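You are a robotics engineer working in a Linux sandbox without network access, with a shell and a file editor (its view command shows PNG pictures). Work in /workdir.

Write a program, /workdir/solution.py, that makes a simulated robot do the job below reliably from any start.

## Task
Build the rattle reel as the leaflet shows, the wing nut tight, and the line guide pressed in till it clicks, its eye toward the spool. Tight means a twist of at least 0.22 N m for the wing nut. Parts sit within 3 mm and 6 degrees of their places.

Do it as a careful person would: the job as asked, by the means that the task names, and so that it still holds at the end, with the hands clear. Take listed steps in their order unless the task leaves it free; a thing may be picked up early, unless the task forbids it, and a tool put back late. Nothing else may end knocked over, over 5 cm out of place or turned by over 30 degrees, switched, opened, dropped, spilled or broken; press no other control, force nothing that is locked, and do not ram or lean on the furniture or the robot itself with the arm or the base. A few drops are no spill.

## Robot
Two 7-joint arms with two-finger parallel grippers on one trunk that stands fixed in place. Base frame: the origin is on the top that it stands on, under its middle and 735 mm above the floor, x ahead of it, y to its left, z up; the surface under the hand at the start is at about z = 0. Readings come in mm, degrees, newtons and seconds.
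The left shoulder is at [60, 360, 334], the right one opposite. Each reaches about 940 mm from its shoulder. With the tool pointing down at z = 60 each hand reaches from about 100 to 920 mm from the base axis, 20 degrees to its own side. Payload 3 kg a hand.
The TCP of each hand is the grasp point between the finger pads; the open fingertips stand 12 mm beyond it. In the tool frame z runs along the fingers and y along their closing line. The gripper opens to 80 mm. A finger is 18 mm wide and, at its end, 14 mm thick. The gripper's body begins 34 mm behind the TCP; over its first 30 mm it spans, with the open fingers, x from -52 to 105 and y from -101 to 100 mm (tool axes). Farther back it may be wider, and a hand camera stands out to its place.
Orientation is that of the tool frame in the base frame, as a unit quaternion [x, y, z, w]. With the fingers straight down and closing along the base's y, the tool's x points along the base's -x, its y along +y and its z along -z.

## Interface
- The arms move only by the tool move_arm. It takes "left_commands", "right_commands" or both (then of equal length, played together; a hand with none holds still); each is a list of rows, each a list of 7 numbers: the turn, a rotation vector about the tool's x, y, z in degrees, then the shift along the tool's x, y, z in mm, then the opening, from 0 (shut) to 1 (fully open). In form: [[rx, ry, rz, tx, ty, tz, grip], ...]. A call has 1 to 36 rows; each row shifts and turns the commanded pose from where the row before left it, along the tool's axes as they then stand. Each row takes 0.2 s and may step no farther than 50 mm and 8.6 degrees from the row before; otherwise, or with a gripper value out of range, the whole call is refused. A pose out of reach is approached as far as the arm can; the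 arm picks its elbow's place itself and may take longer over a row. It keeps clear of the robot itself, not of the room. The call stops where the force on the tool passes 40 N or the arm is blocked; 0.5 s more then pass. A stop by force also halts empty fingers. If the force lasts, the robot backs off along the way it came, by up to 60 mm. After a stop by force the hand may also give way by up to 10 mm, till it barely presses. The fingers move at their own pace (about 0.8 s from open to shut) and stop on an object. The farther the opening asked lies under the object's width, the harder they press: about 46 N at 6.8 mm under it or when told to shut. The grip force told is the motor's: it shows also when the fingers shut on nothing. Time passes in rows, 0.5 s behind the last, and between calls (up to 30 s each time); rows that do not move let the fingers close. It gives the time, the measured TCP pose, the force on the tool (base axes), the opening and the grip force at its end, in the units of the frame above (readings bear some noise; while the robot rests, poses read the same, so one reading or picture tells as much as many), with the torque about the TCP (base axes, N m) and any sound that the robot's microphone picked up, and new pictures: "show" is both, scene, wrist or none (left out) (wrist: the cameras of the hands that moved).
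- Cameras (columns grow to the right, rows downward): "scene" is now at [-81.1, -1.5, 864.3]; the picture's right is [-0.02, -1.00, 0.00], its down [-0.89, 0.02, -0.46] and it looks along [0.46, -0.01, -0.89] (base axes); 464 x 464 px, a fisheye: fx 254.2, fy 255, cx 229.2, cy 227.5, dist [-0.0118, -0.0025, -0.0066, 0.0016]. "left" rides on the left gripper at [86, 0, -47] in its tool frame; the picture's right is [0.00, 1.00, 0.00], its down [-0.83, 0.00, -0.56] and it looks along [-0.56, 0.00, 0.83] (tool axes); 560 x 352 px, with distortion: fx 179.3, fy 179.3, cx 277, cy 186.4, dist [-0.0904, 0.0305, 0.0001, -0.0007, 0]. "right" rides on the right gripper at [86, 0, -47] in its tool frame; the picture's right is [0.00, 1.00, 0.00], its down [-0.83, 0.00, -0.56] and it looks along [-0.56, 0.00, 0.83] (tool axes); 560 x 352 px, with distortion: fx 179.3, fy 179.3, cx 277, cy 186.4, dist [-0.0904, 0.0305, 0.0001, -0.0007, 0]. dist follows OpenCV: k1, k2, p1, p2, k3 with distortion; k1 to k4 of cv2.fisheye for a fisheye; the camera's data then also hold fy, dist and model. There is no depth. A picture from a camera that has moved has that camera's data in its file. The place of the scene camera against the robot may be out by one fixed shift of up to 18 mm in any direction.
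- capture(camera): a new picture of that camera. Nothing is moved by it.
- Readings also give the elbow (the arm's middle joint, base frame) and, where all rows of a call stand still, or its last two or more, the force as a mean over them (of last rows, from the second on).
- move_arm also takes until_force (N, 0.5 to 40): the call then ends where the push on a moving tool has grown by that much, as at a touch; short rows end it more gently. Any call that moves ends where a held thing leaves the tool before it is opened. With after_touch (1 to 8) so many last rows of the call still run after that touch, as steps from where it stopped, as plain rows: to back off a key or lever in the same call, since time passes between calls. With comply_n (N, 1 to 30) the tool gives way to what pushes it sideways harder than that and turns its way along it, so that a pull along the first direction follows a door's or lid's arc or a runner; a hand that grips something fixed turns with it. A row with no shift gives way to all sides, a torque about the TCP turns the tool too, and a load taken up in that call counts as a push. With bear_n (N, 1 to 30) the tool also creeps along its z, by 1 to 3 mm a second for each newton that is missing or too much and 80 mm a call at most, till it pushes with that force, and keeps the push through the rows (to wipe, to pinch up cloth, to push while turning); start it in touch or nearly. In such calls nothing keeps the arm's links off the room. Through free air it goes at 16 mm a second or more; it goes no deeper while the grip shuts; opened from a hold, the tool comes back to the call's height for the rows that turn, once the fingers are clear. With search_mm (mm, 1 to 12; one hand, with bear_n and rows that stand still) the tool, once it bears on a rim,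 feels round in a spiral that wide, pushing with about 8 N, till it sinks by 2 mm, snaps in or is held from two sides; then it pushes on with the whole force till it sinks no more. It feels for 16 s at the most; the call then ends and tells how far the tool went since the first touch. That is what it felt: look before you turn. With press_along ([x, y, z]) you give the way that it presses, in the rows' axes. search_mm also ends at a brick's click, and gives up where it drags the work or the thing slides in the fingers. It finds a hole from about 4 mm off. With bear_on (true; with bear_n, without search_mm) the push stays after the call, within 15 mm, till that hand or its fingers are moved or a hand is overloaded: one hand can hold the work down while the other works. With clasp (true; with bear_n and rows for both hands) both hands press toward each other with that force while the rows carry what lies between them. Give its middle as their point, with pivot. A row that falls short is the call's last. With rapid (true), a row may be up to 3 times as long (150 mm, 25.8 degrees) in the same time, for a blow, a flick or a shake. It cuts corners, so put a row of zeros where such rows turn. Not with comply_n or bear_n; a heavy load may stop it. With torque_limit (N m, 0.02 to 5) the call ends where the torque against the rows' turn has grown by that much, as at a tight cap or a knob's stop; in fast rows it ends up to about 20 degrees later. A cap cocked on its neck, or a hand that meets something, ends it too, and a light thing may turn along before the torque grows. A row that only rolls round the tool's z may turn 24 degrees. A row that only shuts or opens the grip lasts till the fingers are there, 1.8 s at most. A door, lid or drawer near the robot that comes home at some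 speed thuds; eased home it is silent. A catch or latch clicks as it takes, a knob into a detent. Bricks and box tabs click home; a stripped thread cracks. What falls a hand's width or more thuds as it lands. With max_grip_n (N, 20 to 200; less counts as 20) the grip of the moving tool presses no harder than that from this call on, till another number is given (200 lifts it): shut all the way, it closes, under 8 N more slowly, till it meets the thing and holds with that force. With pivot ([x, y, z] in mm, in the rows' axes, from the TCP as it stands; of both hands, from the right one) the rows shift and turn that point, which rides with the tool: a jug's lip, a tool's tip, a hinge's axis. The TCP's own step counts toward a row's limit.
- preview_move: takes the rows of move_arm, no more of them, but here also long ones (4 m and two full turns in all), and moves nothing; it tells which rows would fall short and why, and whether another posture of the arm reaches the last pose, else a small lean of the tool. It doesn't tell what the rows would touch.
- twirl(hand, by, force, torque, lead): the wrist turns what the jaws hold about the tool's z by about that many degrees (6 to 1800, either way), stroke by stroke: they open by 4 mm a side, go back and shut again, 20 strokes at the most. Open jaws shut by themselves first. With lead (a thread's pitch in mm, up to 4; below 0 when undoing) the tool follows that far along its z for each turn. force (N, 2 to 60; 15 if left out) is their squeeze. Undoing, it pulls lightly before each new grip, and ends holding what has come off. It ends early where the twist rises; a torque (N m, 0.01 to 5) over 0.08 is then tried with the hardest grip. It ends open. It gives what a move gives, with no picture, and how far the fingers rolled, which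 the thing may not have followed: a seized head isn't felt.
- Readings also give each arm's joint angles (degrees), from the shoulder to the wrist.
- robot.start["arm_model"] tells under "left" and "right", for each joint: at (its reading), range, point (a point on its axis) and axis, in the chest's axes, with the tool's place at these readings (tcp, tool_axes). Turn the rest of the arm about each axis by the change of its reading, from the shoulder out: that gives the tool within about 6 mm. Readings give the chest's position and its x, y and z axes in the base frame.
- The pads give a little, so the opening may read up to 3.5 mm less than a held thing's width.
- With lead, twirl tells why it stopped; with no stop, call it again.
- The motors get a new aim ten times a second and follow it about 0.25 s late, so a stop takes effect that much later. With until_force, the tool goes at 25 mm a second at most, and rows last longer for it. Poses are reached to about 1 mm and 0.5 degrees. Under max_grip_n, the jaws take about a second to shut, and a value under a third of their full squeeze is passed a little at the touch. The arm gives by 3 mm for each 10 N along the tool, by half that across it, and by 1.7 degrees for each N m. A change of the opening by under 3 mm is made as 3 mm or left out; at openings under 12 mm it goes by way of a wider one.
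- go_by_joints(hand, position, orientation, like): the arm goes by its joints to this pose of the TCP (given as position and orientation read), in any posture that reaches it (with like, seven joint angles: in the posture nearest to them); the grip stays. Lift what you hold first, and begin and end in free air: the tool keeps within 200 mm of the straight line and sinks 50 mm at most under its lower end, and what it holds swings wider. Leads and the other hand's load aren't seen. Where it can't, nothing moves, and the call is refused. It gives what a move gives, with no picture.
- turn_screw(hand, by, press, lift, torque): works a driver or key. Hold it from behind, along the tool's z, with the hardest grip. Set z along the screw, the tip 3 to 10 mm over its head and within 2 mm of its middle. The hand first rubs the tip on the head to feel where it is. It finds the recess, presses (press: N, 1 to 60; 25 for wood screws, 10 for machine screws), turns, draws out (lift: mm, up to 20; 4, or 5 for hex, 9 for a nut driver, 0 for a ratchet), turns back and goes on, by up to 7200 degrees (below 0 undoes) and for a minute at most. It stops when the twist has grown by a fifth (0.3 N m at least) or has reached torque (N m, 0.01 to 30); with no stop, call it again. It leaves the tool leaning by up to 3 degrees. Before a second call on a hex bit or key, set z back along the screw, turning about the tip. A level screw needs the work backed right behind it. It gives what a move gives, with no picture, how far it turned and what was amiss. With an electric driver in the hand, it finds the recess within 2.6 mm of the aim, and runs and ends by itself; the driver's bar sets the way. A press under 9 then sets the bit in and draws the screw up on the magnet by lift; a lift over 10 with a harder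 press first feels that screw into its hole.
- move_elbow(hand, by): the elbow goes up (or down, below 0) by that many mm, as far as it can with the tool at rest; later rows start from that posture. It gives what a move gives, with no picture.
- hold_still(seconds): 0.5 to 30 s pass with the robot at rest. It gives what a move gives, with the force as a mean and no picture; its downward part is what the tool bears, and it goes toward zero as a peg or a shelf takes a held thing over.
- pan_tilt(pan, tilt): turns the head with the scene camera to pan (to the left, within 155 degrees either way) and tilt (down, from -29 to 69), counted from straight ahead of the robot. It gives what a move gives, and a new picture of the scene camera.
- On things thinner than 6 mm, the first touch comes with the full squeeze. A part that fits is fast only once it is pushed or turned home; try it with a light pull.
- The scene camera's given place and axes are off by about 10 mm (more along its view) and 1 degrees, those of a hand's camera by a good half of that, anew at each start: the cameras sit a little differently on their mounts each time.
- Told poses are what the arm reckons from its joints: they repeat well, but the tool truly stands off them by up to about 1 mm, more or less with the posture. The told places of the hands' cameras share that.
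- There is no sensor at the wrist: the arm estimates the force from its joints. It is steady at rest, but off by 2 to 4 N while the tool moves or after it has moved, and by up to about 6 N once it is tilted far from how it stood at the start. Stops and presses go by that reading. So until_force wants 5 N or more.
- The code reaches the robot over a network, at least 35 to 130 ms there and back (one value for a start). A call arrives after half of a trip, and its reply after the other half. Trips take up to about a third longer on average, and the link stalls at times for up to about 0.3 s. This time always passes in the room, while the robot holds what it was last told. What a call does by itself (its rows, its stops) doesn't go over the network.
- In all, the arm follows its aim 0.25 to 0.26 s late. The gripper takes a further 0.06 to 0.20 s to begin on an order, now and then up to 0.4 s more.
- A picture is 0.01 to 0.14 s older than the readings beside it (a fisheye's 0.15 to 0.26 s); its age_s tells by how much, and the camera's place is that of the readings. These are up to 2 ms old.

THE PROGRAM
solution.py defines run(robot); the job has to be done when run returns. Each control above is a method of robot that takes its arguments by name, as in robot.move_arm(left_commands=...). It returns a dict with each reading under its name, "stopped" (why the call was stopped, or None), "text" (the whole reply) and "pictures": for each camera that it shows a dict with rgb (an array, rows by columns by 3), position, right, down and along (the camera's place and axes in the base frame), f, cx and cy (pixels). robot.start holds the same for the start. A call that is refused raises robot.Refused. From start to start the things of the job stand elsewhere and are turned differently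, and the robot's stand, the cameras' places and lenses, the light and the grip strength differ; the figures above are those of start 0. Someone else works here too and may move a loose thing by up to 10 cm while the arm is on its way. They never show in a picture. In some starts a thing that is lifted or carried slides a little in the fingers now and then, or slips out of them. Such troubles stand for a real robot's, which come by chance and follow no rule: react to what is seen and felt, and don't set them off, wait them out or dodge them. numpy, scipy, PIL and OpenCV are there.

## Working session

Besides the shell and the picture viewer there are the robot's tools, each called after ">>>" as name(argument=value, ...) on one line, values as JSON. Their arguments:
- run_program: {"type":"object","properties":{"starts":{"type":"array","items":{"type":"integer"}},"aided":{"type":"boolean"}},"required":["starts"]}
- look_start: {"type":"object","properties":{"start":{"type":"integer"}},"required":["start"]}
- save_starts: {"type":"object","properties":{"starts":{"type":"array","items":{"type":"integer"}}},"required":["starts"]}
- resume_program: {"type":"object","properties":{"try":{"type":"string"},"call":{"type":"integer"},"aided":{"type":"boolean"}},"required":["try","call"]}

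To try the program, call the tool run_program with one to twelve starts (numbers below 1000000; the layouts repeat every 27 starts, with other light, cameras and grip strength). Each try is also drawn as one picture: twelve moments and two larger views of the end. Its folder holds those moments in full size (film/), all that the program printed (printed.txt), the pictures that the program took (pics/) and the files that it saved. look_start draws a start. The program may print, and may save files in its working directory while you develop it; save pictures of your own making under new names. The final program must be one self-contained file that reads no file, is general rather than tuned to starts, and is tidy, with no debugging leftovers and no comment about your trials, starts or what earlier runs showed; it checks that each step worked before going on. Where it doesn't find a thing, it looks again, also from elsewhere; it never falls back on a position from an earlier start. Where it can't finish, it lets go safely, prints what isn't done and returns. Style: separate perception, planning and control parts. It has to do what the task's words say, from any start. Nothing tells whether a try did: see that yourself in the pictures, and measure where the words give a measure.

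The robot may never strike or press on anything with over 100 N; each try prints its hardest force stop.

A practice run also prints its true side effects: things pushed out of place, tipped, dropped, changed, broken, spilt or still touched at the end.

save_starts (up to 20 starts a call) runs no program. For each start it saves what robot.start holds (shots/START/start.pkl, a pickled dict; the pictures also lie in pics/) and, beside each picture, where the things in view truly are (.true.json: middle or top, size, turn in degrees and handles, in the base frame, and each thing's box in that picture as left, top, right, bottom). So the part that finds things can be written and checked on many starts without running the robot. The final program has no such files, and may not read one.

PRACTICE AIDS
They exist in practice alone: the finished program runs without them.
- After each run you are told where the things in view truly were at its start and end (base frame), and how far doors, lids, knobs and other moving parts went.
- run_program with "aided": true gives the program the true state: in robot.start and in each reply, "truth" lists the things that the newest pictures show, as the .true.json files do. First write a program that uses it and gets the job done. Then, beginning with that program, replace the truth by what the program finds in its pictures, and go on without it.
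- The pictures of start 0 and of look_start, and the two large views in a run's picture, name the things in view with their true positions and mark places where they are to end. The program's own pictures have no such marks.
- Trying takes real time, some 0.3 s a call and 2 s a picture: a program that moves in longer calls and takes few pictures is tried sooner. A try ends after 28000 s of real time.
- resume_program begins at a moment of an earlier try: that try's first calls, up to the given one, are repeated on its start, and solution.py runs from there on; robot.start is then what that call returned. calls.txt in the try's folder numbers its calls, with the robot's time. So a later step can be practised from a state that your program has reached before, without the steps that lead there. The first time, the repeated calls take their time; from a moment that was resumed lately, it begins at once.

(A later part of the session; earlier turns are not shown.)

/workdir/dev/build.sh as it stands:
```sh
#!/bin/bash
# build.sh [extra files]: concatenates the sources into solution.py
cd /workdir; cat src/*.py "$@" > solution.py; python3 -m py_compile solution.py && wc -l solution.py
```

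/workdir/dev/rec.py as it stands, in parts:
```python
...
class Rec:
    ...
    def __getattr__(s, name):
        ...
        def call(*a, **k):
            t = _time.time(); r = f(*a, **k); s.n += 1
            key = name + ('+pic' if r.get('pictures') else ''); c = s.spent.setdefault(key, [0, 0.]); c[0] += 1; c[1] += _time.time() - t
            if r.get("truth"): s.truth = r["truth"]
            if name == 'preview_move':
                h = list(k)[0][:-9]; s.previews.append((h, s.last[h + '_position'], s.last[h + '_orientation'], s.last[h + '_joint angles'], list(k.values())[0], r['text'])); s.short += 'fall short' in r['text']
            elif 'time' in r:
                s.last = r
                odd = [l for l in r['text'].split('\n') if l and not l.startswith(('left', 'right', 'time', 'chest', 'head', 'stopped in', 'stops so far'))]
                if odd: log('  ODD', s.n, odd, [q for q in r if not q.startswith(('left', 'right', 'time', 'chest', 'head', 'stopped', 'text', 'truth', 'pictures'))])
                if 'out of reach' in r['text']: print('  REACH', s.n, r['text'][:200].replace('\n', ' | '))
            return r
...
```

>>> run_program(starts=[109,112,118], aided=true)

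```text
start 109: the program ran to its end; ended at 3192 s after 923 calls; force stops 0; side effects: none; picture: runs/049_start109/film.png
truly, at the start (base frame, mm): spool bushing middle [377.0, -111.0, 47.0], turned -45.0 degrees; red spool half middle [293.0, -30.0, 34.0], turned 34.0 degrees; cream spool half middle [178.0, 69.0, 24.0], turned -49.0 degrees; reel bell middle [535.0, -192.0, 21.0], turned 104.0 degrees; reel bell middle [310.0, -346.0, 21.0], turned -41.0 degrees; reel bell middle [269.0, -358.0, 9.0], turned 109.0 degrees; spool rung middle [451.0, -249.0, 42.0], turned -45.0 degrees; spool rung middle [487.0, -284.0, 42.0], turned -45.0 degrees; spool rung middle [522.0, -320.0, 42.0], turned -45.0 degrees; spool rung middle [490.0, -210.0, 42.0], turned -45.0 degrees; spool rung middle [525.0, -245.0, 42.0], turned -45.0 degrees; spool rung middle [561.0, -281.0, 42.0], turned -45.0 degrees; drag washer middle [419.0, -153.0, 22.0], turned -45.0 degrees; wing nut middle [399.0, -471.0, 10.0], turned 147.0 degrees; line guide middle [430.0, -411.0, 49.0], turned -45.0 degrees; reel leaflet middle [527.0, -5.0, 133.0], turned -46.0 degrees
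truly, at the end (base frame, mm): spool spacer middle [304.0, -215.0, 37.0], turned -98.0 degrees; spool bushing middle [330.0, -178.0, 47.0], turned -45.0 degrees; red spool half middle [293.0, -30.0, 34.0], turned 34.0 degrees; cream spool half middle [178.0, 69.0, 24.0], turned -49.0 degrees; reel bell middle [535.0, -192.0, 21.0], turned 104.0 degrees; spool rung middle [487.0, -284.0, 42.0], turned -45.0 degrees; spool rung middle [522.0, -320.0, 42.0], turned -45.0 degrees; spool rung middle [490.0, -210.0, 42.0], turned -45.0 degrees; spool rung middle [525.0, -245.0, 42.0], turned -45.0 degrees; spool rung middle [561.0, -281.0, 42.0], turned -45.0 degrees; drag washer middle [419.0, -153.0, 22.0], turned -45.0 degrees; wing nut middle [399.0, -471.0, 10.0], turned 147.0 degrees; line guide middle [430.0, -411.0, 49.0], turned -45.0 degrees; orange cloth middle [659.0, -479.0, 22.0], its own corners [[566.0, -492.0, 13.0], [646.0, -501.0, 1.0], [671.0, -584.0, 20.0], [679.0, -371.0, 1.0]], 25% lying open
 DROP spacer 3 [ 273. -209.  151.] [(array([ 239., -201.,   37.]), 0)]
Trying again: the spacer slipped out of the fingers.
 DROP bushing 3 [ 304. -215.  202.] [(array([ 330., -178.,   47.]), 0)]
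Trying again: the bushing didn't stay in its place.
Trying again: no bushing lies where a hand can take it.
Trying again: no bushing lies where a hand can take it.
FAIL at 1 call 923  2063, in find     raise Stuck(f"the {name} is nowhere to be seen") <run_path>.Stuck: the bushing is nowhere to be seen

start 112: the program ran to its end; ended at 2096 s after 964 calls; force stops 0; side effects: none; picture: runs/049_start112/film.png
truly, at the start (base frame, mm): spool bushing middle [377.0, -111.0, 47.0], turned -45.0 degrees; red spool half middle [168.0, -266.0, 29.0], turned -48.0 degrees; cream spool half middle [267.0, -8.0, 24.0], turned 48.0 degrees; reel bell middle [619.0, -227.0, 9.0], turned 103.0 degrees; reel bell middle [395.0, -190.0, 21.0], turned 75.0 degrees; reel bell middle [523.0, -182.0, 21.0], turned 110.0 degrees; spool rung middle [451.0, -249.0, 42.0], turned -45.0 degrees; spool rung middle [487.0, -284.0, 42.0], turned -45.0 degrees; spool rung middle [522.0, -320.0, 42.0], turned -45.0 degrees; spool rung middle [490.0, -210.0, 42.0], turned -45.0 degrees; spool rung middle [525.0, -245.0, 42.0], turned -45.0 degrees; spool rung middle [561.0, -281.0, 42.0], turned -45.0 degrees; drag washer middle [419.0, -153.0, 22.0], turned -45.0 degrees; wing nut middle [205.0, -109.0, 22.0], turned 167.0 degrees; line guide middle [430.0, -411.0, 49.0], turned -45.0 degrees; reel leaflet middle [496.0, 23.0, 133.0], turned -46.0 degrees
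truly, at the end (base frame, mm): spool bushing middle [304.0, -214.0, 78.0], turned -10.0 degrees; red spool half middle [303.0, -215.0, 65.0], turned 74.0 degrees; cream spool half middle [267.0, -8.0, 24.0], turned 48.0 degrees; reel bell middle [287.0, -230.0, 64.0], turned 24.0 degrees; reel bell middle [324.0, -222.0, 64.0], turned -21.0 degrees; reel bell middle [298.0, -193.0, 64.0], turned 129.0 degrees; spool rung middle [487.0, -235.0, 17.0], turned -135.0 degrees; spool rung middle [293.0, -251.0, 73.0], turned 97.0 degrees; spool rung middle [159.0, -253.0, 5.0], turned -15.0 degrees; spool rung middle [277.0, -188.0, 73.0], turned -16.0 degrees; spool rung middle [314.0, -179.0, 73.0], turned -59.0 degrees; spool rung middle [278.0, -218.0, 81.0], turned 1.0 degrees; drag washer middle [419.0, -153.0, 22.0], turned -45.0 degrees; line guide middle [430.0, -411.0, 49.0], turned -45.0 degrees; reel leaflet middle [499.0, 1.0, 133.0], turned -43.0 degrees
 DROP spacer 3 [ 252. -178.  152.] [(array([ 105., -131.,   23.]), 90)]
Trying again: the spacer slipped out of the fingers.
Trying again: the fingers missed the spacer.
 DROP bushing 3 [ 305. -215.  203.] [(array([ 376., -194.,   28.]), 72)]
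Trying again: the bushing didn't stay in its place.
  SHOVE left [ 350.2 -170.5   24.8] [ 392.3 -205.9   24.8] [ 0.  0. -1.]
Trying again: no bushing lies where a hand can take it.
Trying again: no bushing lies where a hand can take it.
Trying again: the red half has slid too far in the fingers.
  STOP 372 [ 367.6 -338.1   74.9] stopped in row 6 (left hand): the held thing left the tool; the commanded pose is now the 
Trying again: the red half slipped out of the fingers.
 DROP bell 16 [ 298. -216.  155.] [(array([ 325., -119.,   19.]), 97)]
Trying again: the bell didn't stay in its place.
 DROP bell 12 [186.  37.  56.] [(array([181.,  37.,  21.]), 0)]
Trying again: the bell slipped out of the fingers.
 DROP rung 0 [ 417. -231.  134.] [(array([ 464., -259.,   35.]), 90)]
Trying again: the rung slipped out of the fingers.
Trying again: the rung lies a little off.
 DROP rung 1 [ 418. -253.  153.] [(array([ 487., -235.,   17.]), 90), (array([ 435., -310.,   17.]), 90)]
Trying again: the rung slipped out of the fingers.
 DROP rung 7 [ 266. -225.  116.] [(array([ 487., -235.,   17.]), 90), (array([ 159., -253.,    5.]), 90)]
Trying again: the rung didn't stay in its place.
Trying again: the rung isn't where it was.
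 DROP rung 23 [169.  24.  51.] [(array([171.,  37.,  17.]), 90), (array([ 278., -218.,   81.]), 0)]
Trying again: no rung lies where a hand can take it.
FAIL at 10 call 964 le     raise Stuck(f"the work doesn't get on to the {step.name}") <run_path>.Stuck: the work doesn't get on to the rung

start 118: the program ran to its end; ended at 2062 s after 639 calls; force stops 0; side effects: none; picture: runs/049_start118/film.png
truly, at the start (base frame, mm): spool spacer middle [629.0, -215.0, 6.0], turned -51.0 degrees; spool bushing middle [377.0, -111.0, 47.0], turned -45.0 degrees; red spool half middle [76.0, -115.0, 34.0], turned -158.0 degrees; cream spool half middle [194.0, 84.0, 24.0], turned 134.0 degrees; reel bell middle [332.0, -368.0, 21.0], turned -73.0 degrees; reel bell middle [438.0, -464.0, 9.0], turned 98.0 degrees; reel bell middle [504.0, -428.0, 9.0], turned 10.0 degrees; spool rung middle [451.0, -249.0, 42.0], turned -45.0 degrees; spool rung middle [487.0, -284.0, 42.0], turned -45.0 degrees; spool rung middle [522.0, -320.0, 42.0], turned -45.0 degrees; spool rung middle [490.0, -210.0, 42.0], turned -45.0 degrees; spool rung middle [525.0, -245.0, 42.0], turned -45.0 degrees; spool rung middle [561.0, -281.0, 42.0], turned -45.0 degrees; drag washer middle [419.0, -153.0, 22.0], turned -45.0 degrees; line guide middle [430.0, -411.0, 49.0], turned -45.0 degrees; reel leaflet middle [500.0, 13.0, 133.0], turned -45.0 degrees
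truly, at the end (base frame, mm): spool spacer middle [304.0, -215.0, 37.0], turned 127.0 degrees; spool bushing middle [320.0, -189.0, 66.0], turned -45.0 degrees; red spool half middle [76.0, -115.0, 34.0], turned -158.0 degrees; cream spool half middle [194.0, 84.0, 24.0], turned 134.0 degrees; wing nut middle [137.0, -202.0, 10.0], turned -28.0 degrees; orange cloth middle [659.0, -479.0, 22.0], its own corners [[566.0, -492.0, 12.0], [646.0, -501.0, 1.0], [671.0, -584.0, 20.0], [679.0, -371.0, 1.0]], 25% lying open; reel leaflet middle [500.0, 13.0, 133.0], turned -45.0 degrees
 DROP spacer 6 [ 486. -216.  198.] [(array([ 623., -238.,   11.]), 90)]
Trying again: the spacer slipped out of the fingers.
 DROP bushing 3 [ 303. -215.  202.] [(array([ 319., -190.,   66.]), 1)]
Trying again: the bushing didn't stay in its place.
Trying again: the bushing isn't where it was.
Trying again: the bushing isn't where it was.
Trying again: no bushing lies where a hand can take it.
FAIL at 1 call 639     raise Stuck(f"the work doesn't get on to the {step.name}") <run_path>.Stuck: the work doesn't get on to the bushing
```

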